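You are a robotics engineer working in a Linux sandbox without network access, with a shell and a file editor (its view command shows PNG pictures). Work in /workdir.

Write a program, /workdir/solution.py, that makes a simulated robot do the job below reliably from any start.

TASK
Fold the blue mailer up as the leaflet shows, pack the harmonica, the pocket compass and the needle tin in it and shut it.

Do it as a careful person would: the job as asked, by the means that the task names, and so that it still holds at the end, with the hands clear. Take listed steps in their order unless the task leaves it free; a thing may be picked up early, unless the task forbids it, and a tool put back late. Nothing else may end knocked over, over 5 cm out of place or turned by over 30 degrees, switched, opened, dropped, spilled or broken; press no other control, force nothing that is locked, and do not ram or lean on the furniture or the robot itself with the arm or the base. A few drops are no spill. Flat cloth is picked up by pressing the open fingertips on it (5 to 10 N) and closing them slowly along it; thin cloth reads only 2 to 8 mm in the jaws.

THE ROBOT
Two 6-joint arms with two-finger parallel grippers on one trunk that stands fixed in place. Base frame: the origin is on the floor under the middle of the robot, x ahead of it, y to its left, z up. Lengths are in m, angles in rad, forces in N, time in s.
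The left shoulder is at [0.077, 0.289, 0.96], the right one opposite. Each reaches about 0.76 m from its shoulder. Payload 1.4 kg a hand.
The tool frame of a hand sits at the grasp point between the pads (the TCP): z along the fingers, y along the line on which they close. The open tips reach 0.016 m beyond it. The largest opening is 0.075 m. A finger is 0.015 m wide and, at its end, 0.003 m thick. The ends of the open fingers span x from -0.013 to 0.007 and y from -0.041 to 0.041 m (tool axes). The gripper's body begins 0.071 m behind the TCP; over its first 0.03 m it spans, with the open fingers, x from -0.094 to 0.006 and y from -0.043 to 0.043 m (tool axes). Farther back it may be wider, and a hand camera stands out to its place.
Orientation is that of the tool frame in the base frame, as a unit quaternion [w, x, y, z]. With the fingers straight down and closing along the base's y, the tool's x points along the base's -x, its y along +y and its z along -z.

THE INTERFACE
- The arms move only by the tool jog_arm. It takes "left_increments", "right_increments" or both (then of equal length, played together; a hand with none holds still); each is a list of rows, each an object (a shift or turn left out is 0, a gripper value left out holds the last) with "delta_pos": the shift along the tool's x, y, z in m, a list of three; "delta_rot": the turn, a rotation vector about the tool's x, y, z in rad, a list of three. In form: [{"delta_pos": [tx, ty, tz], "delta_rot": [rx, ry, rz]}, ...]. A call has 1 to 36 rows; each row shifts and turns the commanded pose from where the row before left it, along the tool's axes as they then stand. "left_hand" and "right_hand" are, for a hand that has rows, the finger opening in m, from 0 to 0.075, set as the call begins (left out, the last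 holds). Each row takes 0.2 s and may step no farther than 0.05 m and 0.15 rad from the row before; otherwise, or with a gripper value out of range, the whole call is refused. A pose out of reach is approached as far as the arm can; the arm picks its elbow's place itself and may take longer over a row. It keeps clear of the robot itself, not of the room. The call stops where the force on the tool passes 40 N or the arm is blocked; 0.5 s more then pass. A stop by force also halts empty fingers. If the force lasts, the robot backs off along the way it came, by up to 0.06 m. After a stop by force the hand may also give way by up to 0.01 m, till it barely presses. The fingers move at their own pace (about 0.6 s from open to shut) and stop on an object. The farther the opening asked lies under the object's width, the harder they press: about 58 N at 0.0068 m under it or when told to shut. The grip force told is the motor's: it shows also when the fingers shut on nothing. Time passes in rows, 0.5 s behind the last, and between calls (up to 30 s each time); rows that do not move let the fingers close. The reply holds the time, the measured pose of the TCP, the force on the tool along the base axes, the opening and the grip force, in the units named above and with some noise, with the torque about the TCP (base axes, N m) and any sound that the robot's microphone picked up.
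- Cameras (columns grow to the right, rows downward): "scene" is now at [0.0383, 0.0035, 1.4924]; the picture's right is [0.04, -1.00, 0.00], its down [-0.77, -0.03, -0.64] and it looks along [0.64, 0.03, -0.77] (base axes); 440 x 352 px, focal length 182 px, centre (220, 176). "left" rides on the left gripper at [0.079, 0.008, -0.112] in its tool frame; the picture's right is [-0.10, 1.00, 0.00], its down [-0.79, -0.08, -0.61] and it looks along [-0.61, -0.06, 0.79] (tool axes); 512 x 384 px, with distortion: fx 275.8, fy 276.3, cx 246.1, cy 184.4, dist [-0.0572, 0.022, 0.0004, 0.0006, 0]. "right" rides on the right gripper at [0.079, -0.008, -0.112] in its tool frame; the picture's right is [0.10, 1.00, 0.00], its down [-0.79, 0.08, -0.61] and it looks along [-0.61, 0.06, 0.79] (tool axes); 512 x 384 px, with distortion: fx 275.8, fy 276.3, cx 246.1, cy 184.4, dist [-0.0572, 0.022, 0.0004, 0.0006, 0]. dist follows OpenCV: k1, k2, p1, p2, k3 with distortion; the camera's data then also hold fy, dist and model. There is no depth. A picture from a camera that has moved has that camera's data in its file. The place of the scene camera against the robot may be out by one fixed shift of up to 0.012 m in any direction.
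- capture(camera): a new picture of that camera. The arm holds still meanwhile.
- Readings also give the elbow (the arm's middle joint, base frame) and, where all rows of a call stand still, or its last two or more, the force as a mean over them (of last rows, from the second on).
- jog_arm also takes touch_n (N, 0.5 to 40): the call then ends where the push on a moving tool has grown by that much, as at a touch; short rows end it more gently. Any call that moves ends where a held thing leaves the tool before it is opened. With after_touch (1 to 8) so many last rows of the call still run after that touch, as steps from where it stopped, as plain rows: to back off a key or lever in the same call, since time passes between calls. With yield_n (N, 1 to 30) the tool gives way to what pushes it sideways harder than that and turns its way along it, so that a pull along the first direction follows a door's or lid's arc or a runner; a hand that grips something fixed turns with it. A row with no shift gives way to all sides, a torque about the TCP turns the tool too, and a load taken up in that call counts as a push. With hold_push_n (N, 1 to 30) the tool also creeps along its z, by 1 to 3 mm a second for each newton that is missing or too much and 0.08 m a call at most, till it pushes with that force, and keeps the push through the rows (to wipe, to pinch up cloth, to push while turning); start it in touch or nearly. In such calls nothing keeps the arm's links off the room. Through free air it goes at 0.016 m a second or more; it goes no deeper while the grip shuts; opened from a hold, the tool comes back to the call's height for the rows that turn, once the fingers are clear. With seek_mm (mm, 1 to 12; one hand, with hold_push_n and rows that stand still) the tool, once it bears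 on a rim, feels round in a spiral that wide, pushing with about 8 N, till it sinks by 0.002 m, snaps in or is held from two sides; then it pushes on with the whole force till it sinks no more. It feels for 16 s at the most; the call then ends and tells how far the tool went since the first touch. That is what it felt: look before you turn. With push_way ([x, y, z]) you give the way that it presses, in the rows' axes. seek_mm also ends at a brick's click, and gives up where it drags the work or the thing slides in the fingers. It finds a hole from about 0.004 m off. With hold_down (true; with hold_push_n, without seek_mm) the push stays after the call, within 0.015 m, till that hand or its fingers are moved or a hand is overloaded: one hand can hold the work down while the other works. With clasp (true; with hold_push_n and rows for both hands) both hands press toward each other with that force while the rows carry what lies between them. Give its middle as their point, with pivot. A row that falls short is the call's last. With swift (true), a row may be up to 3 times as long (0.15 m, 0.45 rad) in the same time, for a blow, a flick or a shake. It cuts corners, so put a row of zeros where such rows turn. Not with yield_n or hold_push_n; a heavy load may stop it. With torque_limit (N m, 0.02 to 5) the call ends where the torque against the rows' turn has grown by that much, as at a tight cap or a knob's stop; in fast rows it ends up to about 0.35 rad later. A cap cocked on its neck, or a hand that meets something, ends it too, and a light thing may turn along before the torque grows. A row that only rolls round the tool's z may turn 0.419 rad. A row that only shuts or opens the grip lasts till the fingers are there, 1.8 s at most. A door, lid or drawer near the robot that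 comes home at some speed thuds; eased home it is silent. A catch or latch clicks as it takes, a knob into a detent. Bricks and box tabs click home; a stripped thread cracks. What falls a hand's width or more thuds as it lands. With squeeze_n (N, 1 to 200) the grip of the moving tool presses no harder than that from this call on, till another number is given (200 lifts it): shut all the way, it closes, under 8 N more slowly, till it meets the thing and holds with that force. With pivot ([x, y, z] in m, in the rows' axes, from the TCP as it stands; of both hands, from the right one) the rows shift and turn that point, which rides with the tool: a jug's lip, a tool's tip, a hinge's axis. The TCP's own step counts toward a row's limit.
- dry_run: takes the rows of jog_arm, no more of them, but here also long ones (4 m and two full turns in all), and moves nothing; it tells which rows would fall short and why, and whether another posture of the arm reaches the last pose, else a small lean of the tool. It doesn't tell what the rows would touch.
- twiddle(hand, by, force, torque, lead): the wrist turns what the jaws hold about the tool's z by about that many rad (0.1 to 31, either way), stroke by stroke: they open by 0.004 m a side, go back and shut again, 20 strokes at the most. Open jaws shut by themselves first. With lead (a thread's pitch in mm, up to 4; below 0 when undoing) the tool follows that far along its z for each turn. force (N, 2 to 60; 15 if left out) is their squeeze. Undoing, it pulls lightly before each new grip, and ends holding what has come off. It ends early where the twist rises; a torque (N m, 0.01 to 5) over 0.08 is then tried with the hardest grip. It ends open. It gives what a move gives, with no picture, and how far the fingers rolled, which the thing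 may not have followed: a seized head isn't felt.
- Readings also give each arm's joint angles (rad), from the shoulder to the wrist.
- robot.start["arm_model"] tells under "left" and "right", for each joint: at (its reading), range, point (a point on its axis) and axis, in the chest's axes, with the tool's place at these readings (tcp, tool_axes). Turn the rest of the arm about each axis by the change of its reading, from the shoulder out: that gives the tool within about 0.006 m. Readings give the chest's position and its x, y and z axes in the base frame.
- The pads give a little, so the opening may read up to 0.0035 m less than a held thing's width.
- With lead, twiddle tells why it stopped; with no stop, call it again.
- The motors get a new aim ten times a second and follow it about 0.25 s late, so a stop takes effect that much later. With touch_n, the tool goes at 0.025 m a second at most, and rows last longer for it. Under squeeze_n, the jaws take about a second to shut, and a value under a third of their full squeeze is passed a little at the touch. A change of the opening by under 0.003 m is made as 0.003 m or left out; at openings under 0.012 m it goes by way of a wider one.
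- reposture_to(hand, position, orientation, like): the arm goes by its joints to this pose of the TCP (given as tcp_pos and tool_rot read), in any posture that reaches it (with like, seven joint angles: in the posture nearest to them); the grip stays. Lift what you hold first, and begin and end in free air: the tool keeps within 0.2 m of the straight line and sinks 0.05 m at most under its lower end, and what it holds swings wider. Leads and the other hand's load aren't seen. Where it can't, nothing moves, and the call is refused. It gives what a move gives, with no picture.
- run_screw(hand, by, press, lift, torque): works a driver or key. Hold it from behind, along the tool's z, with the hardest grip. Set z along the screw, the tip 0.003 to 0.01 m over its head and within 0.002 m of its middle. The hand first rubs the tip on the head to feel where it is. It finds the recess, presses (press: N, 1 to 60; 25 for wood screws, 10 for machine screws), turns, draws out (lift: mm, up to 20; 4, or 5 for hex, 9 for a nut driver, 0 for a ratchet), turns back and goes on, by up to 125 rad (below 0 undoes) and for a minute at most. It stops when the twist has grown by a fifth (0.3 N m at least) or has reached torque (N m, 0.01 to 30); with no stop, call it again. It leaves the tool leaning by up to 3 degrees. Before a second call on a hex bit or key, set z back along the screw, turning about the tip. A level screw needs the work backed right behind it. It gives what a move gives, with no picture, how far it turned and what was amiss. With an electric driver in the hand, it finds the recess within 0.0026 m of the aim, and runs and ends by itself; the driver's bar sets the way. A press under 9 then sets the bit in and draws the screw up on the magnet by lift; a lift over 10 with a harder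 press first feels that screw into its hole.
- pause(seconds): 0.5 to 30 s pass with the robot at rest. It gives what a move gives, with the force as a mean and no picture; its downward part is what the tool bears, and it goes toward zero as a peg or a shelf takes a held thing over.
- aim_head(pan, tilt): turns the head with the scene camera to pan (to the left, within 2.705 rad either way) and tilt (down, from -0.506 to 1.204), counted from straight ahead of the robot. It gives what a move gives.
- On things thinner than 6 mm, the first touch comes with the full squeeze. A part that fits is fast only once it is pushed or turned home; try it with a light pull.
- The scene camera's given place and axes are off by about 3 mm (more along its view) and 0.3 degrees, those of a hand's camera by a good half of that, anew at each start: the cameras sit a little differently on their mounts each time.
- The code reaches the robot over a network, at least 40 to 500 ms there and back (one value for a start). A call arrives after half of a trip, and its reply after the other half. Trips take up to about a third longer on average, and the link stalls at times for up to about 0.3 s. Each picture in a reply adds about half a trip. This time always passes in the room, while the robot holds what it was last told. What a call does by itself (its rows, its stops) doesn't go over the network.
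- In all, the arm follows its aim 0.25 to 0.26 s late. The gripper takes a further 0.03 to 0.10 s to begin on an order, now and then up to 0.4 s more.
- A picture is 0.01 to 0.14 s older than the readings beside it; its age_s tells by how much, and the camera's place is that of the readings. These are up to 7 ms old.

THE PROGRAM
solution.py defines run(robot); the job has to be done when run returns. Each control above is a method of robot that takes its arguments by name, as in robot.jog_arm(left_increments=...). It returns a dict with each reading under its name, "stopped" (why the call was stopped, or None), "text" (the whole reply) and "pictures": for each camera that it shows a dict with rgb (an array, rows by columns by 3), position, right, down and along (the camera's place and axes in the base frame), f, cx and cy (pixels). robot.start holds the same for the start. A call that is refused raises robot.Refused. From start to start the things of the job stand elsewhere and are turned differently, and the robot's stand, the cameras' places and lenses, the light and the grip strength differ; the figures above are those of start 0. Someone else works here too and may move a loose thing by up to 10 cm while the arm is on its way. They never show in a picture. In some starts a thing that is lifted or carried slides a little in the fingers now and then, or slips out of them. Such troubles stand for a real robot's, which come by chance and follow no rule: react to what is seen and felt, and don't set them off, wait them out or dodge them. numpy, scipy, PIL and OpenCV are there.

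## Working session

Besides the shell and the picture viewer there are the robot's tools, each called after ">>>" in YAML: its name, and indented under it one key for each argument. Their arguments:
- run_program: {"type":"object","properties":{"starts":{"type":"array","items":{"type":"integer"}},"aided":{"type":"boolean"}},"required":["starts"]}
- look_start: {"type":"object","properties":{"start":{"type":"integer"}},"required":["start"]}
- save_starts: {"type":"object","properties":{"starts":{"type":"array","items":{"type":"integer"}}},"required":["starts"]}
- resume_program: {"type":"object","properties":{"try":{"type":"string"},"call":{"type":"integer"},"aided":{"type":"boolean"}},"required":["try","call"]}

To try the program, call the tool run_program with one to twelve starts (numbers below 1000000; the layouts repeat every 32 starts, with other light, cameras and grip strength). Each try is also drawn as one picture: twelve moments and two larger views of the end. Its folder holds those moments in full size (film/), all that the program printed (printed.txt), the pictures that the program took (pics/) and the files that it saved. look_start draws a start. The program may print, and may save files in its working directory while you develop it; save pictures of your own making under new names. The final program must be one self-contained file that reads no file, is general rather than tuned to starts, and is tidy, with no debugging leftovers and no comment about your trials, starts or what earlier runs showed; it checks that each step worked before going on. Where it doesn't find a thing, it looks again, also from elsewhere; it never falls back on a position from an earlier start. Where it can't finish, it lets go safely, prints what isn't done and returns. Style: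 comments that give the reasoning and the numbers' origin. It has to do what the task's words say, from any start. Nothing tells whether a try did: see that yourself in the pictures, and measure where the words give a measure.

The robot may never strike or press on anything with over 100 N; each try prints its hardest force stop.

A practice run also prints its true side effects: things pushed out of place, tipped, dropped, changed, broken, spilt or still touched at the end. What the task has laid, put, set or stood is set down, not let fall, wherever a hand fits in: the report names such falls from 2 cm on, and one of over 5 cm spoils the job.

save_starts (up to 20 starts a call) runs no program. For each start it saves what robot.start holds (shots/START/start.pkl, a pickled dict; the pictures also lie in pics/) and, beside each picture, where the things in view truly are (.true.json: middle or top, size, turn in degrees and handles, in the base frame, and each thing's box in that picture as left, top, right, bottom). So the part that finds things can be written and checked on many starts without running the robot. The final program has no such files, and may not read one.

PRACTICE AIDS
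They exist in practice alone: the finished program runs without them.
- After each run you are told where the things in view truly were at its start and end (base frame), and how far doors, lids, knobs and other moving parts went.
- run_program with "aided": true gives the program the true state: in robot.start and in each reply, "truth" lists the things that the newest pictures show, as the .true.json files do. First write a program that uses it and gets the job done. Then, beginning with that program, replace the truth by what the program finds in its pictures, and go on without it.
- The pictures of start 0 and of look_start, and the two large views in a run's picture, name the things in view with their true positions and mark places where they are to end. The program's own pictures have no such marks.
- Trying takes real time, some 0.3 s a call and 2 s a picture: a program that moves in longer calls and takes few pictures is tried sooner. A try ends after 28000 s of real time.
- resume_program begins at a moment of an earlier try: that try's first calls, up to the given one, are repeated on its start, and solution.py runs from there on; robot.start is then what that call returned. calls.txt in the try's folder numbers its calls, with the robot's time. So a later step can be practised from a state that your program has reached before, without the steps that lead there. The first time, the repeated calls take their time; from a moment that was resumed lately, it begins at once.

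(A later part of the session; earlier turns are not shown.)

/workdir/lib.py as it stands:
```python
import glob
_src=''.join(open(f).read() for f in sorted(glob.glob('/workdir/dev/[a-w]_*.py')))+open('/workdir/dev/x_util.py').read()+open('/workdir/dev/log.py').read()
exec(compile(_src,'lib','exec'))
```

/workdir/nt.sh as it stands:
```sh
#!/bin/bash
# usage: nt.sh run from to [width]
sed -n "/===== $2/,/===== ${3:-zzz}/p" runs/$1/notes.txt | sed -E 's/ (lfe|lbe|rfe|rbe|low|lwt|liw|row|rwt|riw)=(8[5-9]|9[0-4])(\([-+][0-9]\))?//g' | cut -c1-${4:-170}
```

```bash
cd /workdir && cat dev/c_box.py; for s in 32 33 35 38; do echo "#### $s"; ./nt.sh 076_start$s shut "" 200; done
```

```text
CARD = 3.0   # mm; the creases lie in the middle of this thickness


class Panel:
    """A piece of the blank as it lies flat (mm): its crease, the way from there outward, and its outline.

    The outline starts and ends on the crease. u runs from the front wall to the lid, v to the left, w up."""

    def __init__(self, name, parent, outward, outline):
        self.name, self.parent = name, parent
        self.outline = np.c_[np.array(outline, float), np.zeros(len(outline))]
        self.outward = np.array([*outward, 0.0])
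        self.axis = cross(self.outward, UP)
        self.hinge = (self.outline[0] + self.outline[-1]) / 2 + UP * CARD / 2
        corners = self.outline[:, :2].astype(np.float32)
        grid = np.mgrid[-120:280:6, -222:222:6].reshape(2, -1).T.astype(float)
        grid = grid[((grid > corners.min(0)) & (grid < corners.max(0))).all(1)]
        points = [p for p in grid if cv2.pointPolygonTest(corners, tuple(p), False) > 0]
        for a, b in zip(corners, np.roll(corners, 1, axis=0)):
            points += list(np.linspace(a, b, int(np.linalg.norm(b - a) / 5) + 2))
        self.cloud = np.c_[points, np.full(len(points), CARD / 2)]
        rim = np.linspace(self.outline, np.roll(self.outline, -1, axis=0), 3, endpoint=False).reshape(-1, 3)
        self.slab = np.vstack([rim, rim + UP * CARD])


def blank_panels():
    def both_halves(half, mirror):
        return half + [(u * mirror[0], v * mirror[1]) for u, v in half[::-1]]

    def across_v(half):
        return both_halves(half, (1, -1))

    def across_u(half, side):
        return both_halves([(u, v * side) for u, v in half], (-1, 1))

    panels = [
        Panel('floor', None, (1, 0), across_v([(-51.5, 88.3), (51.5, 88.3)])),
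        Panel('front wall', 'floor', (-1, 0), across_v([(-51.5, 85), (-114.3, 85), (-114.3, 11), (-105, 5)])),
        Panel('back wall', 'floor', (1, 0), across_v([(51.5, 85), (114.4, 85)])),
        Panel('lid', 'back wall', (1, 0), across_v([(114.4, 77), (214.1, 77)])),
        Panel('tuck flap', 'lid', (1, 0),
              across_v([(214.1, 72.4), (250.9, 72.4), (259.8, 69.9), (266.8, 63.9), (271.2, 54.5)]))]
    ear = [(54.5, 85), (54.5, 129), (57.5, 132.4), (96.7, 132.5), (111, 107.7), (112.5, 85)]
    wing = [(116.5, 77), (117, 85), (124.7, 98.6), (135.3, 111.5), (148.6, 123.2), (160.7, 131.3), (189, 130.8), (207.9, 77)]
    for hand, side in (('left', 1), ('right', -1)):
        out = (0, side)
        panels += [
            Panel(hand + ' front ear', 'front wall', out, [(-u, v * side) for u, v in ear]),
            Panel(hand + ' back ear', 'back wall', out, [(u, v * side) for u, v in ear]),
            Panel(hand + ' outer wall', 'floor', out, across_u([(52.7, 88.3), (52.7, 151.3)], side)),
            Panel(hand + ' wall top', hand + ' outer wall', out, across_u([(48.8, 151.3), (48.8, 158.1)], side)),
            Panel(hand + ' inner wall', hand + ' wall top', out, across_u([(48.8, 158.1), (45.7, 219.6)], side)),
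            Panel(hand + ' lid wing', 'lid', out, [(u, v * side) for u, v in wing])]
    return {panel.name: panel for panel in panels}


PANELS = blank_panels()
CREASES = list(PANELS)[1:]


def carries(crease, name):
    """Whether a panel moves when this crease folds."""
    return name is not None and (name == crease or carries(crease, PANELS[name].parent))


class Mailer:
    """Where the mailer's floor lies (m, degrees) and how far each crease is folded (degrees)."""

    def __init__(self, x, y, yaw, folds=None):
        self.x, self.y, self.yaw = x, y, yaw
        self.folds = {**dict.fromkeys(CREASES, 0.0), **(folds or {})}
        self.frames = {'floor': (rot_z(yaw), np.array([x, y, TABLE]))}

    @classmethod
    def of(cls, state):
        return cls(*state[:3], dict(zip(CREASES, state[3:])))

    def state(self):
        return np.array([self.x, self.y, self.yaw, *self.folds.values()])

    def folded(self, folds):
        return Mailer(self.x, self.y, self.yaw, {**self.folds, **folds})

    def moved(self, x, y, yaw):
        return Mailer(x, y, yaw, self.folds)

    def sweep(self, creases, *keys, step):
        """The mailer as these creases go from each set of angles to the next, at most a step apart."""
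        keys = np.array(keys, float)
        angles = [np.linspace(a, b, int(np.ceil(np.abs(b - a).max() / step)) + 1)[1:] for a, b in zip(keys, keys[1:])]
        return [self.folded(dict(zip(creases, row))) for row in np.vstack(angles)]

    def frame(self, name='floor'):
        """Turn and shift that take a panel from the flat drawing (in m) to the base frame."""
        if name not in self.frames:
            panel = PANELS[name]
            rot, shift = self.frame(panel.parent)
            fold = turn(panel.axis, self.folds[name] * DEG)
            self.frames[name] = rot @ fold, shift + rot @ (panel.hinge - fold @ panel.hinge) * MM
        return self.frames[name]

    def point(self, flat, name='floor'):
        rot, shift = self.frame(name)
        return np.asarray(flat, float) * MM @ rot.T + shift

    def way(self, flat, name='floor'):
        return np.asarray(flat, float) @ self.frame(name)[0].T

    def local(self, point, name='floor'):
        rot, shift = self.frame(name)
        return (point - shift) @ rot / MM

    def cloud(self):
        return np.vstack([self.point(panel.cloud, name) for name, panel in PANELS.items()])
#### 32
1172 ===== shut
1178 M close_lid<shut err 1 -0 -0.3 (prior -0 -1 -0.0) fw=90 bw=90 l=-6 tf=49 llw=94(+9) rlw=100(-6) misfit 0.11
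1181 M close_lid<shut err 1 -0 -0.4 (prior -0 -1 -0.0) fw=90 bw=90 l=-6 tf=49 llw=94(+9) rlw=100(-6) misfit 0.11
1188   w 0 fw=90 bw=90 l=-4 tf=63 llw=94 rlw=100 box [-1.  0.] 0.0 | at [ 21  18 189] push [-0.6 -0.  -0.8] lag [ 8 -3 -2]
1190   w 2 fw=90 bw=90 l=-4 tf=74 llw=94 rlw=100 box [-1.  0.] 0.0 | at [ 20  19 181] push [ 0.1 -0.  -2.3] lag [ 5 -4  1]
1192   w 4 fw=90 bw=90 l=-4 tf=77 llw=94 rlw=100 box [-1.  0.] 0.0 | at [ 19  19 178] push [ 0.8 -0.  -2.4] lag [ 2 -4  0]
1194   w 6 fw=90 bw=90 l=-4 tf=85 llw=94 rlw=100 box [-1.  0.] 0.0 | at [ 18  19 173] push [ 1.3 -0.  -2.5] lag [ 0 -4  0]
1196   w 8 fw=90 bw=90 l=-5 tf=88 llw=94 rlw=100 box [-1.  0.] 0.0 | at [ 18  19 171] push [ 1.7 -0.  -2.3] lag [-2 -4 -4]
1198   w 10 fw=90 bw=90 l=-5 tf=99 llw=94 rlw=100 box [-1.  0.] 0.0 | at [ 18  19 163] push [ 2.  -0.  -2.9] lag [-5 -4 -3]
1200   w 12 fw=90 bw=90 l=-4 tf=108 llw=94 rlw=100 box [-1.  0.] 0.0 | at [ 18  19 156] push [ 2.1 -0.  -3.2] lag [-8 -4 -3]
1202   w 14 fw=90 bw=90 l=-2 tf=115 llw=94 rlw=100 box [-1.  0.] 0.0 | at [ 16  19 150] push [ 1.7  0.  -3.7] lag [-6 -4  0]
1204   w 40 fw=90 bw=90 l=3 tf=115 llw=94 rlw=100 box [-1.  0.] 0.0 | at [  8  19 147] push [-0.2 -0.  -1. ] lag [ 4 -4 -4]
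1206   w 0 fw=90 bw=90 l=10 tf=115 llw=94 rlw=100 box [-1.  0.] 0.0 | at [ -2  19 140] push [ 0.1  0.  -2.4] lag [ 8 -4 -2]
1208   w 2 fw=90 bw=91 l=14 tf=115 llw=94 rlw=100 box [-1.  0.] 0.0 | at [ -8  19 136] push [ 0.8 -0.  -3.5] lag [ 7 -4 -3]
1210   w 4 fw=90 bw=91 l=20 tf=115 llw=94 rlw=100 box [-1.  0.] 0.0 | at [-15  19 130] push [ 2.  -0.  -4.7] lag [ 7 -4 -2]
1212   w 6 fw=90 bw=91 l=27 tf=115 llw=94 rlw=100 box [11. -1.] 0.0 | at [-14  18 121] push [ 3.7  0.  -5.9] lag [ 0 -3  0]
1214   w 8 fw=90 bw=91 l=30 tf=115 llw=94 rlw=100 box [12. -1.] 0.0 | at [-13  19 117] push [ 4.2 -0.  -5.5] lag [-7 -4 -3]
1216   w 10 fw=90 bw=91 l=34 tf=115 llw=94 rlw=100 box [12. -1.] 0.0 | at [-16  19 111] push [ 3.9 -0.  -5.2] lag [-8 -4 -6]
1218   w 12 fw=90 bw=91 l=37 tf=115 llw=94 rlw=100 box [12. -1.] 0.0 | at [-19  18 108] push [ 3.6 -0.  -5.7] lag [-8 -3 -6]
1221 M close_lid<shut err 0 2 -0.2 (prior -12 1 1.6) fw=90 bw=91 l=37 tf=115(-3) llw=94(+9) rlw=100(-10) misfit 0.11
1224 M close_lid<shut err 2 2 -0.3 (prior -12 1 1.6) fw=90 bw=91 l=37 tf=115(-5) llw=94(+9) rlw=100(-24) misfit 0.10
1226   w 0 fw=90 bw=91 l=57 tf=109 llw=94 rlw=99 box [18. -1.] 0.0 | at [-23  20  87] push [ 2.9 -0.  -6.4] lag [-4 -5 14]
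1228   w 1 fw=90 bw=91 l=53 tf=105 llw=94 rlw=99 box [18. -1.] 0.0 | at [-25  19  93] push [-1.2 -0.   1.1] lag [-3 -4  9]
1229    >> 1483.9 stopped in row 1 (left hand): the held thing left the tool; the commanded pose is now the measured one
1232   w 2 fw=90 bw=91 l=43 tf=86 llw=94 rlw=99 box [16. -2.] 0.0 | at [-32  15 115] push [-2.9 -0.   4.5] lag [  3   0 -14]
1234   w 3 fw=90 bw=91 l=45 tf=90 llw=94 rlw=99 box [16. -2.] 0.0 | at [-32  16 110] push [ 1.2 -0.  -2.4] lag [  2  -1 -13]
1236   w 4 fw=90 bw=91 l=48 tf=92 llw=94 rlw=99 box [16. -2.] 0.0 | at [-33  15 105] push [ 3.  -0.  -6.5] lag [  2   0 -12]
1238   w 5 fw=90 bw=91 l=54 tf=87 llw=94 rlw=99 box [16. -2.] 0.0 | at [-39  15  96] push [ 2.   0.  -7.8] lag [ 8  0 -6]
1240   w 6 fw=90 bw=91 l=60 tf=81 llw=94 rlw=99 box [16. -2.] 0.0 | at [-43  16  89] push [ 1.4  0.  -8.6] lag [11 -1 -2]
1242   w 7 fw=90 bw=91 l=66 tf=73 llw=94 rlw=99 box [14. -0.] 0.0 | at [-49  21  81] push [ 1.1  0.  -9.3] lag [15 -6  2]
1244   w 8 fw=90 bw=91 l=71 tf=68 llw=94 rlw=99 box [13.  1.] 0.0 | at [-52  25  75] push [ 1.1  0.  -9.7] lag [ 18 -10   6]
1246   w 9 fw=90 bw=91 l=75 tf=68 llw=94 rlw=99 box [13.  1.] 0.0 | at [-54  25  69] push [ 1.4  0.  -9.7] lag [ 19 -10   8]
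1248   w 10 fw=90 bw=91 l=78 tf=68 llw=94 rlw=99 box [13.  1.] 0.0 | at [-54  26  65] push [ 1.9 -0.  -9.3] lag [ 19 -11  10]
1250   w 11 fw=90 bw=91 l=83 tf=66 llw=94 rlw=99 box [13.  1.] 0.0 | at [-55  26  57] push [ 2.5 -0.  -8.6] lag [ 20 -11  15]
1252   w 0 fw=90 bw=91 l=84 tf=64 llw=94 rlw=99 box [22.  1.] 0.0 | at [-40  29  52] push [ 4.1 -0.  -6.1] lag [  5 -14  12]
1254   w 2 fw=91 bw=91 l=82 tf=67 llw=94 rlw=99 box [23. -1.] 0.0 | at [-39  25  53] push [0.1 0.  0.7] lag [  3 -10   8]
1256   w 48 fw=91 bw=91 l=70 tf=68 llw=94 rlw=99 box [ 38. -13.] 0.0 | at [ 8  6 95] push [-3.3  0.   5. ] lag [-11   9  -8]
1258   w 54 fw=90 bw=91 l=72 tf=68 llw=94 rlw=99 box [ 35. -12.] 0.0 | at [-1  7 93] push [-4.4 -0.   5.2] lag [-1  8 -6]
1260   w 66 fw=90 bw=91 l=74 tf=68 llw=94 rlw=99 box [ 33. -11.] 0.0 | at [-4  9 89] push [-3.4  0.   3.2] lag [ 1  6 -2]
1262   w 0 fw=91 bw=91 l=84 tf=62 llw=94 rlw=99 box [25. -6.] 0.0 | at [-18  15  73] push [-3.4 -0.   0.4] lag [13  0  8]
1264   w 2 fw=91 bw=91 l=86 tf=54 llw=94 rlw=99 box [25. -6.] 0.0 | at [-17  14  71] push [-2.6  0.   1.1] lag [12  1  4]
1266   w 4 fw=91 bw=91 l=86 tf=50 llw=94 rlw=99 box [25. -6.] 0.0 | at [-17  15  70] push [-1.3  0.   0.6] lag [11  0 -1]
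1268   w 6 fw=91 bw=91 l=87 tf=43 llw=94 rlw=99 box [25. -6.] 0.0 | at [-16  16  69] push [ 1.1 -0.  -1.9] lag [10 -1 -6]
1270   w 8 fw=91 bw=91 l=87 tf=38 llw=94 rlw=99 box [ 48. -11.] 0.0 | at [ 7 11 68] push [ 4.6 -0.  -6.8] lag [-12   4  -7]
1278 M hold<press_lid err -12 3 0.9 (prior -48 13 -0.3) fw=91 bw=91 l=54(+36) tf=55(+32) llw=94(+9) rlw=99(-21) misfit 0.14
1281 M hold<press_lid err 1 3 0.6 (prior -48 13 -0.3) fw=91 bw=91 l=54(+38) tf=55(+29) llw=94(+9) rlw=99(-24) misfit 0.02
1287 M hold<press_lid err -0 3 0.7 (prior 1 3 0.6) fw=91 bw=91 l=54(+37) tf=55(+29) llw=94(+9) rlw=99(-23) misfit 0.01
1294    lid height 66.9
1298 M check<shut err 0 2 -0.0 (prior -11 9 0.7) fw=91 bw=91 l=54 tf=52(+16) llw=94(+9) rlw=99(-20) misfit 0.04
1298 1298 trouble: the lid stands at 55 degrees only @ check:1929<shut:2039
1303 M insist err 1 1 -0.0 (prior 0 2 -0.0) fw=91 bw=91 l=54 tf=52 llw=94(+11) rlw=99(-21) misfit 0.04
1309 M close_lid<shut err 1 1 -0.0 (prior 1 1 -0.0) fw=91 bw=91 l=54 tf=52 llw=94(+14) rlw=99(-20) misfit 0.02
1316   w 0 fw=91 bw=91 l=56 tf=56 llw=94 rlw=99 box [-1. -1.] 0.0 | at [-65  15 107] push [ 0.4 -0.  -0.9] lag [-1  0  0]
1318   w 2 fw=91 bw=91 l=59 tf=58 llw=94 rlw=99 box [-1. -1.] 0.0 | at [-64  14 102] push [ 1.   0.  -1.7] lag [-1  1 -1]
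1320   w 4 fw=91 bw=91 l=64 tf=62 llw=94 rlw=99 box [ 0. -1.] 0.0 | at [-60  14  93] push [ 1.7  0.  -2.4] lag [-2  1  1]
1322   w 6 fw=91 bw=91 l=67 tf=63 llw=94 rlw=99 box [ 0. -1.] 0.0 | at [-58  14  90] push [ 1.6 -0.  -1.7] lag [-1  1 -1]
1324   w 8 fw=91 bw=90 l=70 tf=64 llw=94 rlw=99 box [ 2. -2.] 0.0 | at [-54  14  86] push [ 1.8  0.  -1.7] lag [-1  1 -2]
1326   w 10 fw=91 bw=90 l=65 tf=65 llw=94 rlw=99 box [ 8. -2.] 0.0 | at [-46  13  95] push [ 1.5 -0.  -2.2] lag [-5  2  2]
1328   w 12 fw=91 bw=90 l=59 tf=65 llw=94 rlw=99 box [ 8. -2.] 0.0 | at [-43  12 106] push [ 0.8 -0.  -1.5] lag [-2  3  2]
1330   w 14 fw=91 bw=90 l=54 tf=65 llw=94 rlw=99 box [ 8. -2.] 0.0 | at [-35  13 120] push [ 0.4  0.  -0.8] lag [-2  2  0]
1332   w 16 fw=91 bw=90 l=54 tf=65 llw=94 rlw=99 box [ 8. -2.] 0.0 | at [-28  15 128] push [ 0.1 -0.  -0.9] lag [0 0 0]
1334   w 18 fw=91 bw=90 l=54 tf=65 llw=94 rlw=99 box [ 8. -2.] 0.0 | at [-17  12 137] push [-0.  -0.  -0.7] lag [-1  3  0]
1336   w 20 fw=91 bw=90 l=54 tf=65 llw=94 rlw=99 box [ 8. -2.] 0.0 | at [ -9  14 143] push [-0.2  0.  -0.7] lag [1 1 0]
1338   w 22 fw=91 bw=90 l=54 tf=65 llw=94 rlw=99 box [ 8. -2.] 0.0 | at [  4  15 150] push [-0.1  0.  -0.7] lag [-1  0 -2]
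1340   w 24 fw=91 bw=90 l=54 tf=65 llw=94 rlw=99 box [ 8. -2.] 0.0 | at [  7  14 149] push [-0.1  0.  -1.1] lag [3 1 1]
1342   w 40 fw=91 bw=90 l=54 tf=65 llw=94 rlw=99 box [ 8. -2.] 0.0 | at [  6  16 138] push [-0.2 -0.  -1. ] lag [ 7 -1  4]
1344   w 0 fw=91 bw=90 l=54 tf=65 llw=94 rlw=99 box [ 8. -2.] 0.0 | at [ -1  13 141] push [-0.2  0.  -0.2] lag [ 7  2 -1]
1346   w 2 fw=91 bw=90 l=54 tf=65 llw=94 rlw=99 box [ 8. -2.] 0.0 | at [ -6  13 132] push [ 0.1 -0.  -0.8] lag [5 2 2]
1348   w 4 fw=91 bw=90 l=54 tf=65 llw=94 rlw=99 box [ 8. -2.] 0.0 | at [-14  14 128] push [ 0.3 -0.  -0.7] lag [5 1 0]
1350   w 6 fw=91 bw=90 l=54 tf=65 llw=94 rlw=99 box [ 8. -2.] 0.0 | at [-14  15 122] push [ 0.9 -0.  -0.9] lag [-1  0 -1]
1352   w 8 fw=91 bw=90 l=59 tf=65 llw=94 rlw=99 box [ 8. -2.] 0.0 | at [-20  15 116] push [ 0.9 -0.  -1. ] lag [ 0  0 -2]
1354   w 10 fw=91 bw=90 l=65 tf=65 llw=94 rlw=99 box [ 8. -2.] 0.0 | at [-24  15 108] push [ 1.3 -0.  -1.6] lag [-1  0 -2]
1356   w 12 fw=91 bw=90 l=67 tf=65 llw=94 rlw=99 box [ 8. -2.] 0.0 | at [-24  15 104] push [ 1.4 -0.  -1.9] lag [-3  0 -2]
1359 M close_lid<shut err 1 0 0.2 (prior -8 3 1.0) fw=91 bw=90 l=67 tf=65(+56) llw=94(+16) rlw=99(-23) misfit 0.03
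1361   w 0 fw=91 bw=90 l=66 tf=65 llw=94 rlw=99 box [-1. -0.] 0.0 | at [-24  15 101] push [ 1.1 -0.  -2. ] lag [-3  0  1]
1363   w 1 fw=91 bw=90 l=66 tf=65 llw=94 rlw=99 box [-1. -0.] 0.0 | at [-24  15 101] push [ 0.5  0.  -1.4] lag [-3  0  1]
1365   w 2 fw=91 bw=91 l=66 tf=65 llw=94 rlw=99 box [-1.  1.] 0.0 | at [-30  15 103] push [-0.3 -0.  -0.6] lag [ 1  0 -3]
1367   w 3 fw=91 bw=91 l=70 tf=65 llw=94 rlw=99 box [-1.  1.] 0.0 | at [-32  15  98] push [ 0.5 -0.  -1.7] lag [ 2  0 -2]
1369   w 4 fw=91 bw=91 l=74 tf=65 llw=94 rlw=99 box [-1.  1.] 0.0 | at [-34  15  92] push [ 1.2 -0.  -2.6] lag [3 0 1]
1371   w 5 fw=91 bw=91 l=75 tf=65 llw=94 rlw=99 box [-1.  1.] 0.0 | at [-33  15  90] push [ 1.7 -0.  -2.7] lag [2 0 1]
1373   w 6 fw=91 bw=91 l=75 tf=65 llw=94 rlw=99 box [-1.  1.] 0.0 | at [-33  15  89] push [ 2.1 -0.  -2.8] lag [ 0  0 -1]
1375   w 7 fw=91 bw=91 l=77 tf=65 llw=94 rlw=99 box [-1.  1.] 0.0 | at [-31  15  87] push [ 2.5  0.  -3.2] lag [-2  0 -2]
< truncated lines 200-488 >
...=67 llw=101 rlw=101 box [7. 0.] 0.0 | at [-24  16 108] push [ 0.2  0.  -0.5] lag [-1 -1 -1]
1436   w 12 fw=91 bw=90 l=67 tf=67 llw=101 rlw=101 box [7. 0.] 0.0 | at [-27  16 104] push [ 0.2 -0.  -0.7] lag [-1 -1 -2]
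1439 M close_lid<shut err 0 -2 0.2 (prior -7 -0 1.6) fw=91 bw=90 l=67 tf=67(+54) llw=101(+26) rlw=101(-25) misfit 0.04
1441   w 0 fw=91 bw=90 l=69 tf=67 llw=101 rlw=101 box [-1.  2.] 0.0 | at [-30  16  98] push [ 0.3  0.  -1.1] lag [ 3 -1  4]
1443   w 1 fw=91 bw=90 l=69 tf=67 llw=101 rlw=101 box [-1.  2.] 0.0 | at [-29  16  99] push [ 0.  0. -0.] lag [ 2 -1  4]
1445   w 2 fw=91 bw=90 l=64 tf=67 llw=101 rlw=101 box [-1.  2.] 0.0 | at [-27  15 104] push [-0.3  0.   0.9] lag [-1  0 -4]
1447   w 3 fw=91 bw=90 l=67 tf=67 llw=101 rlw=101 box [-1.  2.] 0.0 | at [-28  14 101] push [ 0.2  0.  -0.2] lag [-2  1 -4]
1449   w 4 fw=91 bw=90 l=71 tf=67 llw=101 rlw=101 box [-1.  2.] 0.0 | at [-30  14  96] push [ 0.5  0.  -1.4] lag [-1  1 -2]
1451   w 5 fw=91 bw=90 l=73 tf=67 llw=101 rlw=101 box [-1.  2.] 0.0 | at [-31  15  92] push [ 0.8  0.  -1.8] lag [-1  0 -1]
1453   w 6 fw=91 bw=91 l=76 tf=67 llw=101 rlw=101 box [-1.  2.] 0.0 | at [-32  15  88] push [ 0.8  0.  -2.1] lag [-1  0  0]
1455   w 7 fw=91 bw=91 l=77 tf=67 llw=101 rlw=101 box [-1.  2.] 0.0 | at [-32  15  86] push [ 0.8 -0.  -2.1] lag [-1  0 -1]
1457   w 8 fw=91 bw=91 l=79 tf=67 llw=101 rlw=101 box [-1.  2.] 0.0 | at [-33  15  83] push [ 0.8  0.  -2.2] lag [-1  0 -1]
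1459   w 9 fw=91 bw=91 l=81 tf=67 llw=101 rlw=101 box [-1.  2.] 0.0 | at [-34  15  80] push [ 1.   0.  -2.5] lag [ 0  0 -1]
1461   w 10 fw=91 bw=91 l=83 tf=67 llw=101 rlw=101 box [-1.  2.] 0.0 | at [-35  15  77] push [ 1.2  0.  -2.9] lag [ 0  0 -1]
1463   w 11 fw=91 bw=91 l=84 tf=61 llw=101 rlw=101 box [-1.  2.] 0.0 | at [-35  15  74] push [ 1.6  0.  -3.3] lag [ 0  0 -2]
1465   w 0 fw=91 bw=91 l=86 tf=48 llw=101 rlw=101 box [1. 1.] 0.0 | at [-34  14  70] push [ 2.2 -0.  -3.8] lag [-2  1 -5]
1467   w 2 fw=91 bw=91 l=86 tf=47 llw=101 rlw=101 box [ 7. -1.] 0.0 | at [-28  13  70] push [ 3.5  0.  -5.3] lag [ -7   2 -10]
1469   w 48 fw=91 bw=91 l=86 tf=46 llw=101 rlw=101 box [ 7. -1.] 0.0 | at [14 14 92] push [ 3.7  0.  -7.2] lag [-15   1  -7]
1471   w 54 fw=91 bw=91 l=86 tf=46 llw=101 rlw=101 box [ 4. -1.] 16.0 | at [ 3 15 85] push [-0.1  0.  -5.1] lag [-4  0  1]
1473   w 66 fw=91 bw=91 l=83 tf=54 llw=101 rlw=100 box [-4.  3.] 0.0 | at [-15  20  72] push [-1.3 -0.  -4. ] lag [13 -5 14]
1475   w 0 fw=91 bw=91 l=85 tf=54 llw=101 rlw=100 box [-4.  3.] 0.0 | at [-16  19  69] push [-1.5  0.  -2.6] lag [12 -4 11]
1477   w 2 fw=91 bw=91 l=86 tf=54 llw=101 rlw=100 box [-4.  3.] 0.0 | at [-16  19  69] push [-1.2  0.  -0.6] lag [10 -4  6]
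1479   w 4 fw=91 bw=91 l=86 tf=54 llw=101 rlw=100 box [-4.  3.] 0.0 | at [-16  20  69] push [-0.2 -0.  -0.3] lag [ 9 -5  0]
1481   w 6 fw=91 bw=91 l=86 tf=53 llw=101 rlw=100 box [ 8. -3.] 0.0 | at [-3 13 68] push [ 1.6 -0.  -1.7] lag [-3  2 -6]
1483   w 8 fw=91 bw=91 l=86 tf=53 llw=101 rlw=100 box [ 8. -3.] 0.0 | at [-3 14 68] push [ 2.2 -0.  -3.2] lag [-3  1 -6]
1491 M hold<press_lid err 2 2 0.3 (prior -8 3 1.2) fw=91 bw=91 l=54(+45) tf=58(+25) llw=101(+26) rlw=100(-23) misfit 0.02
1497    lid height 66.6
1501 M check<shut err 1 -1 0.7 (prior -8 4 5.3) fw=91 bw=91 l=54 tf=54 llw=101(+28) rlw=100(-22) misfit 0.05
1501 1501 trouble: the lid stands at 55 degrees only @ check:1929<shut:2039
1505 M insist err 1 -2 0.6 (prior 1 -1 0.7) fw=91 bw=91 l=54 tf=54(-3) llw=101(+30) rlw=100(-26) misfit 0.05
1511 M close_lid<shut err 0 -1 0.5 (prior 1 -2 0.6) fw=91 bw=91 l=54 tf=54 llw=101(+31) rlw=100(-26) misfit 0.02
1518   w 0 fw=91 bw=91 l=59 tf=58 llw=101 rlw=100 box [-0.  1.] 0.0 | at [-66  17 101] push [ 0.4  0.  -0.8] lag [ 0 -2  4]
1520   w 2 fw=91 bw=91 l=63 tf=60 llw=101 rlw=100 box [-0.  1.] 0.0 | at [-63  16  95] push [ 0.7  0.  -0.3] lag [-1 -1  4]
1522   w 4 fw=91 bw=91 l=64 tf=62 llw=101 rlw=100 box [-0.  1.] 0.0 | at [-62  16  94] push [ 0.7 -0.   0.6] lag [ 0 -1  0]
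1524   w 6 fw=91 bw=91 l=65 tf=66 llw=101 rlw=100 box [2. 1.] 0.0 | at [-57  15  91] push [ 0.6 -0.   0.8] lag [-2  0 -2]
1526   w 8 fw=91 bw=91 l=70 tf=66 llw=101 rlw=100 box [2. 1.] 0.0 | at [-56  16  86] push [ 0.4 -0.   0.3] lag [ 0  0 -2]
1528   w 10 fw=91 bw=91 l=65 tf=67 llw=101 rlw=100 box [3. 0.] 0.0 | at [-52  15  95] push [ 0.4 -0.  -0.3] lag [1 0 2]
1530   w 12 fw=91 bw=90 l=57 tf=67 llw=101 rlw=100 box [4. 0.] 0.0 | at [-45  15 109] push [0.5 0.  0.3] lag [ 1  0 -1]
1532   w 14 fw=91 bw=90 l=53 tf=67 llw=101 rlw=100 box [6. 1.] 0.0 | at [-35  15 120] push [0.5 0.  0.1] lag [-2  0 -1]
1534   w 16 fw=91 bw=90 l=52 tf=67 llw=101 rlw=100 box [6. 1.] 0.0 | at [-24  14 129] push [ 0.4 -0.  -0.1] lag [-4  1  0]
1536   w 18 fw=91 bw=90 l=52 tf=67 llw=101 rlw=100 box [6. 1.] 0.0 | at [-18  15 136] push [-0.1 -0.  -0. ] lag [0 0 1]
1538   w 20 fw=91 bw=90 l=52 tf=67 llw=101 rlw=100 box [6. 1.] 0.0 | at [ -6  16 143] push [-0.1 -0.   0.2] lag [-2 -1  0]
1540   w 22 fw=91 bw=90 l=52 tf=67 llw=101 rlw=100 box [6. 1.] 0.0 | at [  5  15 149] push [-0.2 -0.   0.2] lag [-1  0  0]
1542   w 24 fw=91 bw=90 l=52 tf=67 llw=101 rlw=100 box [6. 1.] 0.0 | at [  9  15 151] push [-0.3  0.   0.2] lag [1 0 0]
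1544   w 40 fw=91 bw=90 l=52 tf=67 llw=101 rlw=100 box [6. 1.] 0.0 | at [  9  17 135] push [-0.2  0.  -1. ] lag [ 4 -2  7]
1546   w 0 fw=91 bw=90 l=52 tf=67 llw=101 rlw=100 box [6. 1.] 0.0 | at [ -1  18 138] push [-0.7 -0.   0.6] lag [ 7 -3  1]
1548   w 2 fw=91 bw=90 l=52 tf=67 llw=101 rlw=100 box [6. 1.] 0.0 | at [ -9  18 131] push [-0.7  0.   0.5] lag [ 8 -3  3]
1550   w 4 fw=91 bw=90 l=52 tf=67 llw=101 rlw=100 box [6. 1.] 0.0 | at [-12  17 127] push [-0.4  0.   0.8] lag [ 3 -2  1]
1552   w 6 fw=91 bw=90 l=54 tf=67 llw=101 rlw=100 box [6. 1.] 0.0 | at [-16  18 122] push [-0.2  0.   0.8] lag [ 1 -3  0]
1554   w 8 fw=91 bw=90 l=59 tf=67 llw=101 rlw=100 box [6. 1.] 0.0 | at [-21  17 115] push [-0.2 -0.   0.6] lag [ 0 -2 -1]
1556   w 10 fw=91 bw=90 l=64 tf=67 llw=101 rlw=100 box [6. 1.] 0.0 | at [-25  18 108] push [-0.1 -0.   0.2] lag [ 0 -3 -1]
1558   w 12 fw=91 bw=90 l=67 tf=67 llw=101 rlw=100 box [6. 1.] 0.0 | at [-28  17 103] push [-0.   0.  -0.2] lag [ 0 -2 -1]
1561 M close_lid<shut err 1 -2 0.0 (prior -6 0 1.5) fw=91 bw=90 l=67 tf=67(+54) llw=101(+33) rlw=100(-25) misfit 0.03
1563   w 0 fw=91 bw=90 l=66 tf=66 llw=101 rlw=100 box [-1.  2.] 0.0 | at [-26  16 103] push [ 0.2  0.  -0.5] lag [-1 -1  0]
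1565   w 1 fw=91 bw=90 l=66 tf=66 llw=101 rlw=100 box [-1.  2.] 0.0 | at [-26  15 102] push [ 0.1  0.  -0.5] lag [-1  0  0]
1567   w 2 fw=91 bw=91 l=69 tf=66 llw=101 rlw=100 box [-1.  2.] 0.0 | at [-29  16  98] push [-0.1 -0.  -0.3] lag [ 1 -1  2]
1569   w 3 fw=91 bw=91 l=69 tf=66 llw=101 rlw=100 box [-1.  2.] 0.0 | at [-29  16  99] push [-0.4  0.   0.1] lag [-1 -1 -2]
1571   w 4 fw=91 bw=91 l=71 tf=66 llw=101 rlw=100 box [-1.  2.] 0.0 | at [-31  16  95] push [-0.3  0.  -0.2] lag [ 0 -1 -1]
1573   w 5 fw=91 bw=91 l=73 tf=66 llw=101 rlw=100 box [-1.  2.] 0.0 | at [-31  16  92] push [-0.3  0.  -0.4] lag [-1 -1 -1]
1575   w 6 fw=91 bw=91 l=76 tf=66 llw=101 rlw=100 box [-1.  2.] 0.0 | at [-33  16  88] push [-0.2 -0.  -0.7] lag [ 0 -1  0]
1577   w 7 fw=91 bw=91 l=77 tf=66 llw=101 rlw=100 box [-1.  2.] 0.0 | at [-34  16  86] push [-0.3 -0.  -0.7] lag [ 0 -1 -1]
1579   w 8 fw=91 bw=91 l=80 tf=66 llw=101 rlw=100 box [-1.  2.] 0.0 | at [-34  16  83] push [-0.  -0.  -1.1] lag [ 0 -1  0]
1581   w 9 fw=91 bw=91 l=81 tf=66 llw=101 rlw=100 box [-1.  2.] 0.0 | at [-35  16  79] push [ 0.2 -0.  -1.3] lag [ 0 -1  0]
1583   w 10 fw=91 bw=91 l=83 tf=66 llw=101 rlw=100 box [-1.  2.] 0.0 | at [-36  16  77] push [ 0.4 -0.  -1.6] lag [ 0 -1 -1]
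1585   w 11 fw=91 bw=91 l=84 tf=63 llw=101 rlw=100 box [-1.  2.] 0.0 | at [-36  16  75] push [ 0.8  0.  -2.1] lag [ 1 -1 -2]
1587   w 0 fw=91 bw=91 l=86 tf=50 llw=101 rlw=100 box [2. 1.] 0.0 | at [-34  15  71] push [ 1.9 -0.  -3.1] lag [-2  0 -6]
1589   w 2 fw=91 bw=91 l=86 tf=50 llw=101 rlw=100 box [11. -2.] 0.0 | at [-24  14  70] push [ 3.5 -0.  -5. ] lag [-11   1 -10]
1591   w 48 fw=91 bw=91 l=86 tf=47 llw=101 rlw=100 box [ 9. -1.] 1.0 | at [17 16 93] push [ 2.2  0.  -5.4] lag [-18  -1  -7]
1593   w 54 fw=91 bw=91 l=86 tf=50 llw=101 rlw=100 box [-21.   8.] 1.0 | at [-9 15 82] push [-2.5  0.  -2.6] lag [7 0 4]
1595   w 66 fw=91 bw=91 l=86 tf=53 llw=101 rlw=100 box [-29.  10.] 0.0 | at [-14  15  78] push [-1.9  0.  -2.4] lag [11  0  8]
1597   w 0 fw=91 bw=91 l=85 tf=57 llw=101 rlw=100 box [-29.  10.] 0.0 | at [-26  15  68] push [-1.3  0.  -3.2] lag [22  0 12]
1599   w 2 fw=91 bw=91 l=86 tf=54 llw=101 rlw=100 box [-29.  10.] 0.0 | at [-25  18  68] push [ 0.6  0.  -2.1] lag [19 -3  7]
1601   w 4 fw=91 bw=91 l=85 tf=63 llw=101 rlw=100 box [-6.  5.] 0.0 | at [-3 11 69] push [ 2.9  0.  -2.3] lag [-3  4 -1]
1603   w 6 fw=91 bw=91 l=85 tf=63 llw=101 rlw=100 box [-6.  5.] 0.0 | at [-3 10 69] push [ 2.8  0.  -1.9] lag [-3  5 -6]
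1605   w 8 fw=91 bw=91 l=85 tf=63 llw=101 rlw=100 box [-6.  5.] 0.0 | at [-3 11 68] push [ 3.4  0.  -3.5] lag [-3  4 -7]
1612 M hold<press_lid err -1 1 0.1 (prior 1 -5 -11.0) fw=91 bw=90 l=54(+38) tf=65(+19) llw=101(+33) rlw=100(-25) misfit 0.01
1618    lid height 66.0
1622 M check<shut err 3 -0 0.4 (prior -2 1 0.1) fw=91 bw=91 l=54 tf=54(+18) llw=101(+33) rlw=100(-22) misfit 0.05
1622 1622 trouble: the lid stands at 55 degrees only @ check:1929<shut:2039
1624 TROUBLE the lid stands at 55 degrees only @ insist:2089<steps:2147
#### 38
1256 ===== shut
1262 M close_lid<shut err 1 2 0.1 (prior 1 -1 1.0) fw=90 bw=91 l=-8(+3) tf=48 llw=93(+11) rlw=103(-6) misfit 0.11
1265 M close_lid<shut err 1 2 0.1 (prior 1 -1 1.0) fw=90 bw=91 l=-8(+3) tf=48 llw=93(+11) rlw=103(-6) misfit 0.11
1272   w 0 fw=90 bw=91 l=-5 tf=59 llw=93 rlw=103 box [-1. -2.] 0.0 | at [ 28  13 189] push [-0.6  0.  -0.7] lag [ 3  2 -1]
1274   w 2 fw=90 bw=91 l=-4 tf=64 llw=93 rlw=103 box [-1. -2.] 0.0 | at [ 24  13 186] push [-0.6  0.  -1.9] lag [ 3  2 -1]
1276   w 4 fw=90 bw=91 l=-4 tf=73 llw=93 rlw=103 box [-1. -2.] 0.0 | at [ 20  13 180] push [-0.2  0.  -2.9] lag [2 2 0]
1278   w 6 fw=90 bw=91 l=-4 tf=77 llw=93 rlw=103 box [-1. -2.] 0.0 | at [ 19  14 177] push [ 0.5 -0.  -2.9] lag [ 0  2 -2]
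1280   w 8 fw=90 bw=91 l=-4 tf=86 llw=93 rlw=103 box [-1. -2.] 0.0 | at [ 19  14 171] push [ 1.   0.  -3.3] lag [-2  1 -1]
1282   w 10 fw=90 bw=91 l=-4 tf=94 llw=93 rlw=103 box [-1. -2.] 0.0 | at [ 18  14 166] push [ 1.3  0.  -3.5] lag [-4  1 -2]
1284   w 12 fw=90 bw=91 l=-4 tf=101 llw=93 rlw=103 box [-1. -2.] 0.0 | at [ 18  14 160] push [ 1.5  0.  -3.7] lag [-7  2 -4]
1286   w 14 fw=90 bw=91 l=-3 tf=112 llw=93 rlw=103 box [-1. -2.] 0.0 | at [ 18  14 153] push [ 1.6 -0.  -4.4] lag [-8  1 -3]
1288   w 40 fw=90 bw=90 l=0 tf=114 llw=93 rlw=103 box [-1. -2.] 0.0 | at [ 13  13 150] push [-0.2  0.  -1. ] lag [ 0  2 -7]
1290   w 0 fw=90 bw=90 l=11 tf=115 llw=93 rlw=103 box [-1. -2.] 0.0 | at [ -1  14 141] push [-0.2  0.  -3.2] lag [ 7  1 -2]
1292   w 2 fw=90 bw=91 l=15 tf=115 llw=93 rlw=103 box [-1. -2.] 0.0 | at [ -8  14 136] push [ 0.5 -0.  -4.4] lag [ 7  1 -3]
1294   w 4 fw=90 bw=91 l=22 tf=115 llw=93 rlw=103 box [-1. -2.] 0.0 | at [-15  15 129] push [ 1.8  0.  -5.8] lag [ 7  0 -2]
1296   w 6 fw=90 bw=91 l=26 tf=115 llw=93 rlw=103 box [ 7. -2.] 0.0 | at [-16  15 122] push [ 3.2 -0.  -6.1] lag [ 2  0 -1]
1298   w 8 fw=90 bw=91 l=29 tf=115 llw=93 rlw=103 box [ 9. -2.] 0.0 | at [-13  15 118] push [ 3.8  0.  -5.7] lag [-6  0 -5]
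1300   w 10 fw=90 bw=91 l=35 tf=115 llw=93 rlw=103 box [11. -2.] 0.0 | at [-17  15 111] push [ 3.7  0.  -5.7] lag [-7  0 -6]
1302   w 12 fw=90 bw=91 l=38 tf=115 llw=93 rlw=103 box [11. -2.] 0.0 | at [-20  15 107] push [ 3.3  0.  -6.1] lag [-7  0 -6]
1305 M close_lid<shut err 1 2 -0.8 (prior -11 2 1.1) fw=90 bw=91 l=38 tf=115(-5) llw=93(+10) rlw=103(-10) misfit 0.09
1307   w 0 fw=90 bw=91 l=46 tf=115 llw=93 rlw=103 box [12. -1.] 0.0 | at [-24  17  98] push [ 2.7 -0.  -6.6] lag [-3 -2  3]
1309   w 1 fw=90 bw=91 l=46 tf=114 llw=93 rlw=103 box [12. -1.] 0.0 | at [-25  17  97] push [ 1.3  0.  -4.4] lag [-2 -2  4]
1311   w 2 fw=90 bw=91 l=44 tf=112 llw=93 rlw=103 box [11. -1.] 0.0 | at [-26  16 101] push [-0.1  0.  -2. ] lag [-3 -1 -2]
1313   w 3 fw=90 bw=91 l=46 tf=110 llw=93 rlw=103 box [11. -1.] 0.0 | at [-28  16  99] push [-0.2  0.  -2.3] lag [-2 -1 -2]
1315   w 4 fw=90 bw=91 l=49 tf=108 llw=93 rlw=103 box [11. -1.] 0.0 | at [-30  16  96] push [ 0.  0. -3.] lag [-1 -1 -3]
1317   w 5 fw=90 bw=91 l=54 tf=105 llw=93 rlw=103 box [11. -1.] 0.0 | at [-34  16  91] push [ 0.6 -0.  -4.1] lag [ 2 -1 -1]
1319   w 6 fw=90 bw=91 l=56 tf=104 llw=93 rlw=103 box [11. -1.] 0.0 | at [-35  17  88] push [ 1.5 -0.  -5. ] lag [ 2 -2 -1]
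1321   w 7 fw=90 bw=91 l=56 tf=104 llw=93 rlw=103 box [11. -1.] 0.0 | at [-34  17  87] push [ 2.6 -0.  -6.1] lag [ 1 -2 -3]
1323   w 8 fw=91 bw=91 l=56 tf=105 llw=93 rlw=103 box [11. -1.] 0.0 | at [-34  17  86] push [ 2.9 -0.  -7.2] lag [ 0 -2 -6]
1325   w 9 fw=91 bw=91 l=56 tf=105 llw=93 rlw=103 box [11. -1.] 0.0 | at [-34  16  85] push [ 2.4  0.  -8.2] lag [ 0 -1 -7]
1327   w 10 fw=91 bw=91 l=56 tf=105 llw=93 rlw=103 box [11. -1.] 0.0 | at [-34  17  83] push [ 1.6  0.  -9.7] lag [-1 -2 -8]
1329   w 11 fw=90 bw=91 l=68 tf=105 llw=93 rlw=103 box [17. -1.] 0.0 | at [-29  16  80] push [  1.4   0.  -10.5] lag [-6 -1 -9]
1330    >> 1552.0 stopped in row 1 (left hand): the held thing left the tool; the commanded pose is now the measured one
1333   w 0 fw=89 bw=91 l=91 tf=89 llw=93 rlw=103 box [8. 5.] 0.0 | at [-51  27  44] push [  2.3  -0.  -10.3] lag [ 15 -12  20]
1335   w 2 fw=89 bw=91 l=91 tf=89 llw=93 rlw=103 box [8. 5.] 0.0 | at [-50  24  43] push [-1.2 -0.  -1.6] lag [13 -9 18]
1337   w 48 fw=89 bw=91 l=91 tf=89 llw=93 rlw=103 box [10.  4.] 0.0 | at [-3  7 86] push [-4.3  0.   5.4] lag [0 8 1]
1339   w 54 fw=89 bw=91 l=91 tf=89 llw=93 rlw=103 box [10.  4.] 0.0 | at [-11   9  90] push [-4.3  0.   5.4] lag [ 8  6 -2]
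1341   w 66 fw=89 bw=91 l=91 tf=89 llw=93 rlw=103 box [10.  4.] 0.0 | at [-7 12 87] push [-1.8  0.   2.3] lag [5 3 0]
1343   w 0 fw=89 bw=91 l=91 tf=89 llw=93 rlw=103 box [10.  4.] 0.0 | at [-13  15  77] push [-1.3  0.  -0.3] lag [9 0 4]
1345   w 2 fw=89 bw=91 l=91 tf=89 llw=93 rlw=103 box [10.  4.] 0.0 | at [-9 12 75] push [-0.3 -0.  -0.3] lag [3 3 0]
1347   w 4 fw=89 bw=91 l=91 tf=89 llw=93 rlw=103 box [10.  4.] 0.0 | at [-6 11 70] push [ 0.4 -0.  -0.8] lag [ 0  4 -1]
1349   w 6 fw=89 bw=91 l=91 tf=89 llw=93 rlw=103 box [10.  4.] 0.0 | at [-5 12 64] push [ 0.7 -0.  -1.3] lag [-1  3 -1]
1351   w 8 fw=89 bw=91 l=91 tf=89 llw=93 rlw=103 box [10.  4.] 0.0 | at [-4 12 63] push [ 0.8 -0.  -1.6] lag [-2  3 -2]
1358 M hold<press_lid err 1 3 0.7 (prior -10 -4 2.2) fw=89 bw=91 l=91 tf=88(-4) llw=93(+10) rlw=103(-10) misfit 0.04
1365    lid height 60.7
1369 M check<shut err 0 1 0.6 (prior 1 3 0.7) fw=89 bw=91 l=92(+3) tf=88(-5) llw=93(+10) rlw=103(-10) misfit 0.02
1369 == checkpoint shut t None
```

```bash
cd /workdir && cat m2.py mock.py | head -120; cp -r dev old/dev7
```

```text
import sys
exec(open('mock.py').read().split("if __name__")[0])
LIM['limit']=6
for p in ['runs/068_start22/state_take_stock.txt']:
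  for x,y in ((0.395,0.08),(0.415,0.08),(0.43,0.08)):
    print('###',x,y);J=loadstate(p);J.choose_places();J.done=13
    for t in J.things: t.pos=None
    J.box=Mailer(*J.lengthwise,{k:90 for k in CREASES if k not in (LID,TUCK,'right lid wing')}).folded({LID:-6,TUCK:16})
    _mv=Folder.move_to;Job.move_to=lambda s,a,pl:_mv(s,a,(x,y,0))
    print(dry(J))
# kinematic dry run of the whole job from a saved state: python3 mock.py runs/X/state_name.txt ...
exec(open('/workdir/lib.py').read())
import io,time,sys,traceback,builtins
def loadstate(path,robot=None):
    n,blob=open(path).read().split();u=_U(io.BytesIO(_zlib.decompress(_b64.b64decode(blob))));u.robot=robot;return u.load()
class Mock:
    truth={};n=0;last={};rows=0;tree=None
    def pause(s,**k): pass
STAT={}
def worst(kind,v):
    k=(kind,caller(4,2));STAT[k]=min(STAT.get(k,9e9),v)
_row=Arm.row
def row(a):
    r=_row(a);J=ROBOT.job
    worst('limit '+a.hand[0],np.minimum(a.q_aim-a.chain.low,a.chain.high-a.q_aim).min()/DEG)
    b=a.balls(a.q_told);worst('plate '+a.hand[0],Worker.gaps(NONE,b).min()*1e3)
    o=J.body.other(a);worst('hands told',room_between(b,o.balls(o.q_told))*1e3)
    b=a.balls();worst('hands',room_between(b,o.balls())*1e3)
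    if ROBOT.tree is None: ROBOT.tree=cKDTree(J.table.cloud)
    worst('room '+a.hand[0],(ROBOT.tree.query(b[:,:3])[0]-b[:,3]).min()*1e3)
    worst('lag '+a.hand[0],-np.linalg.norm(a.pose(a.q_told)[0]-a.pose(a.q_aim)[0])*1e3)
    return r
Arm.row=row;NONE=cKDTree(np.zeros((1,3)))
LIM={'limit':2.7,'plate':4,'hands':20,'room':12,'lag':-155}
def report():
    for (kind,who),v in STAT.items():
        if v<LIM[kind.split()[0]]: print('     !',kind,'%.0f'%v,who)
    STAT.clear()
def send(body,rows,openings=None,**k):
    ROBOT.n+=1;ROBOT.rows+=len(next(iter(rows.values())))
    for a,o in (openings or {}).items(): a.opening=a.gap=float(o)
    for a in rows: a.q=a.q_aim.copy()
    if openings and 0.012 in openings.values(): body.heard='click'
Body.send=send
Body.settle=lambda s,*a,**k:None
Job.measure=lambda s,*a,**k:None
Job.spot=lambda s,*a:True
Job.offset=lambda s,*a:0.0
Job.in_box=lambda s,*a:True
Job.holds=lambda s,*a:True
_close=Folder.close_on
def close_on(s,arm,name):
    try: _close(s,arm,name)
    except Trouble:
        pos, rot = arm.pose(arm.q_aim, np.array(TIP) * MM)
        s.held = name, s.box.local(pos, name), s.box.frame(name)[0].T @ rot
Job.close_on=close_on
def print(*a,**k):
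    if not str(a[0]).startswith(('   pinch','   seat','   slid','   pick','   park','   !!')): builtins.print(*a,**k)
def dry(J,first=None,last=None):
    global ROBOT;ROBOT=J.robot=J.body.robot=Mock();ROBOT.job=J
    for name,(_,_,f,*a) in list(zip(NAMES,J.steps()))[J.done:]:
        t=time.time();n=ROBOT.n
        try: f(*a)
        except Trouble as e:
            report();print('TROUBLE',name,e,'<'.join('%s:%d'%(f.name,f.lineno) for f in traceback.extract_tb(e.__traceback__)[:0:-1]));return False
        report()
        if VERB: print('==',name,ROBOT.n-n,'calls %.1fs'%(time.time()-t))
        if name==last: break
    return True
VERB=False
if __name__=='__main__':
    for p in sys.argv[1:]:
        print('####',p);J=loadstate(p);J.choose_places() if J.done==1 else 0;dry(J)
```

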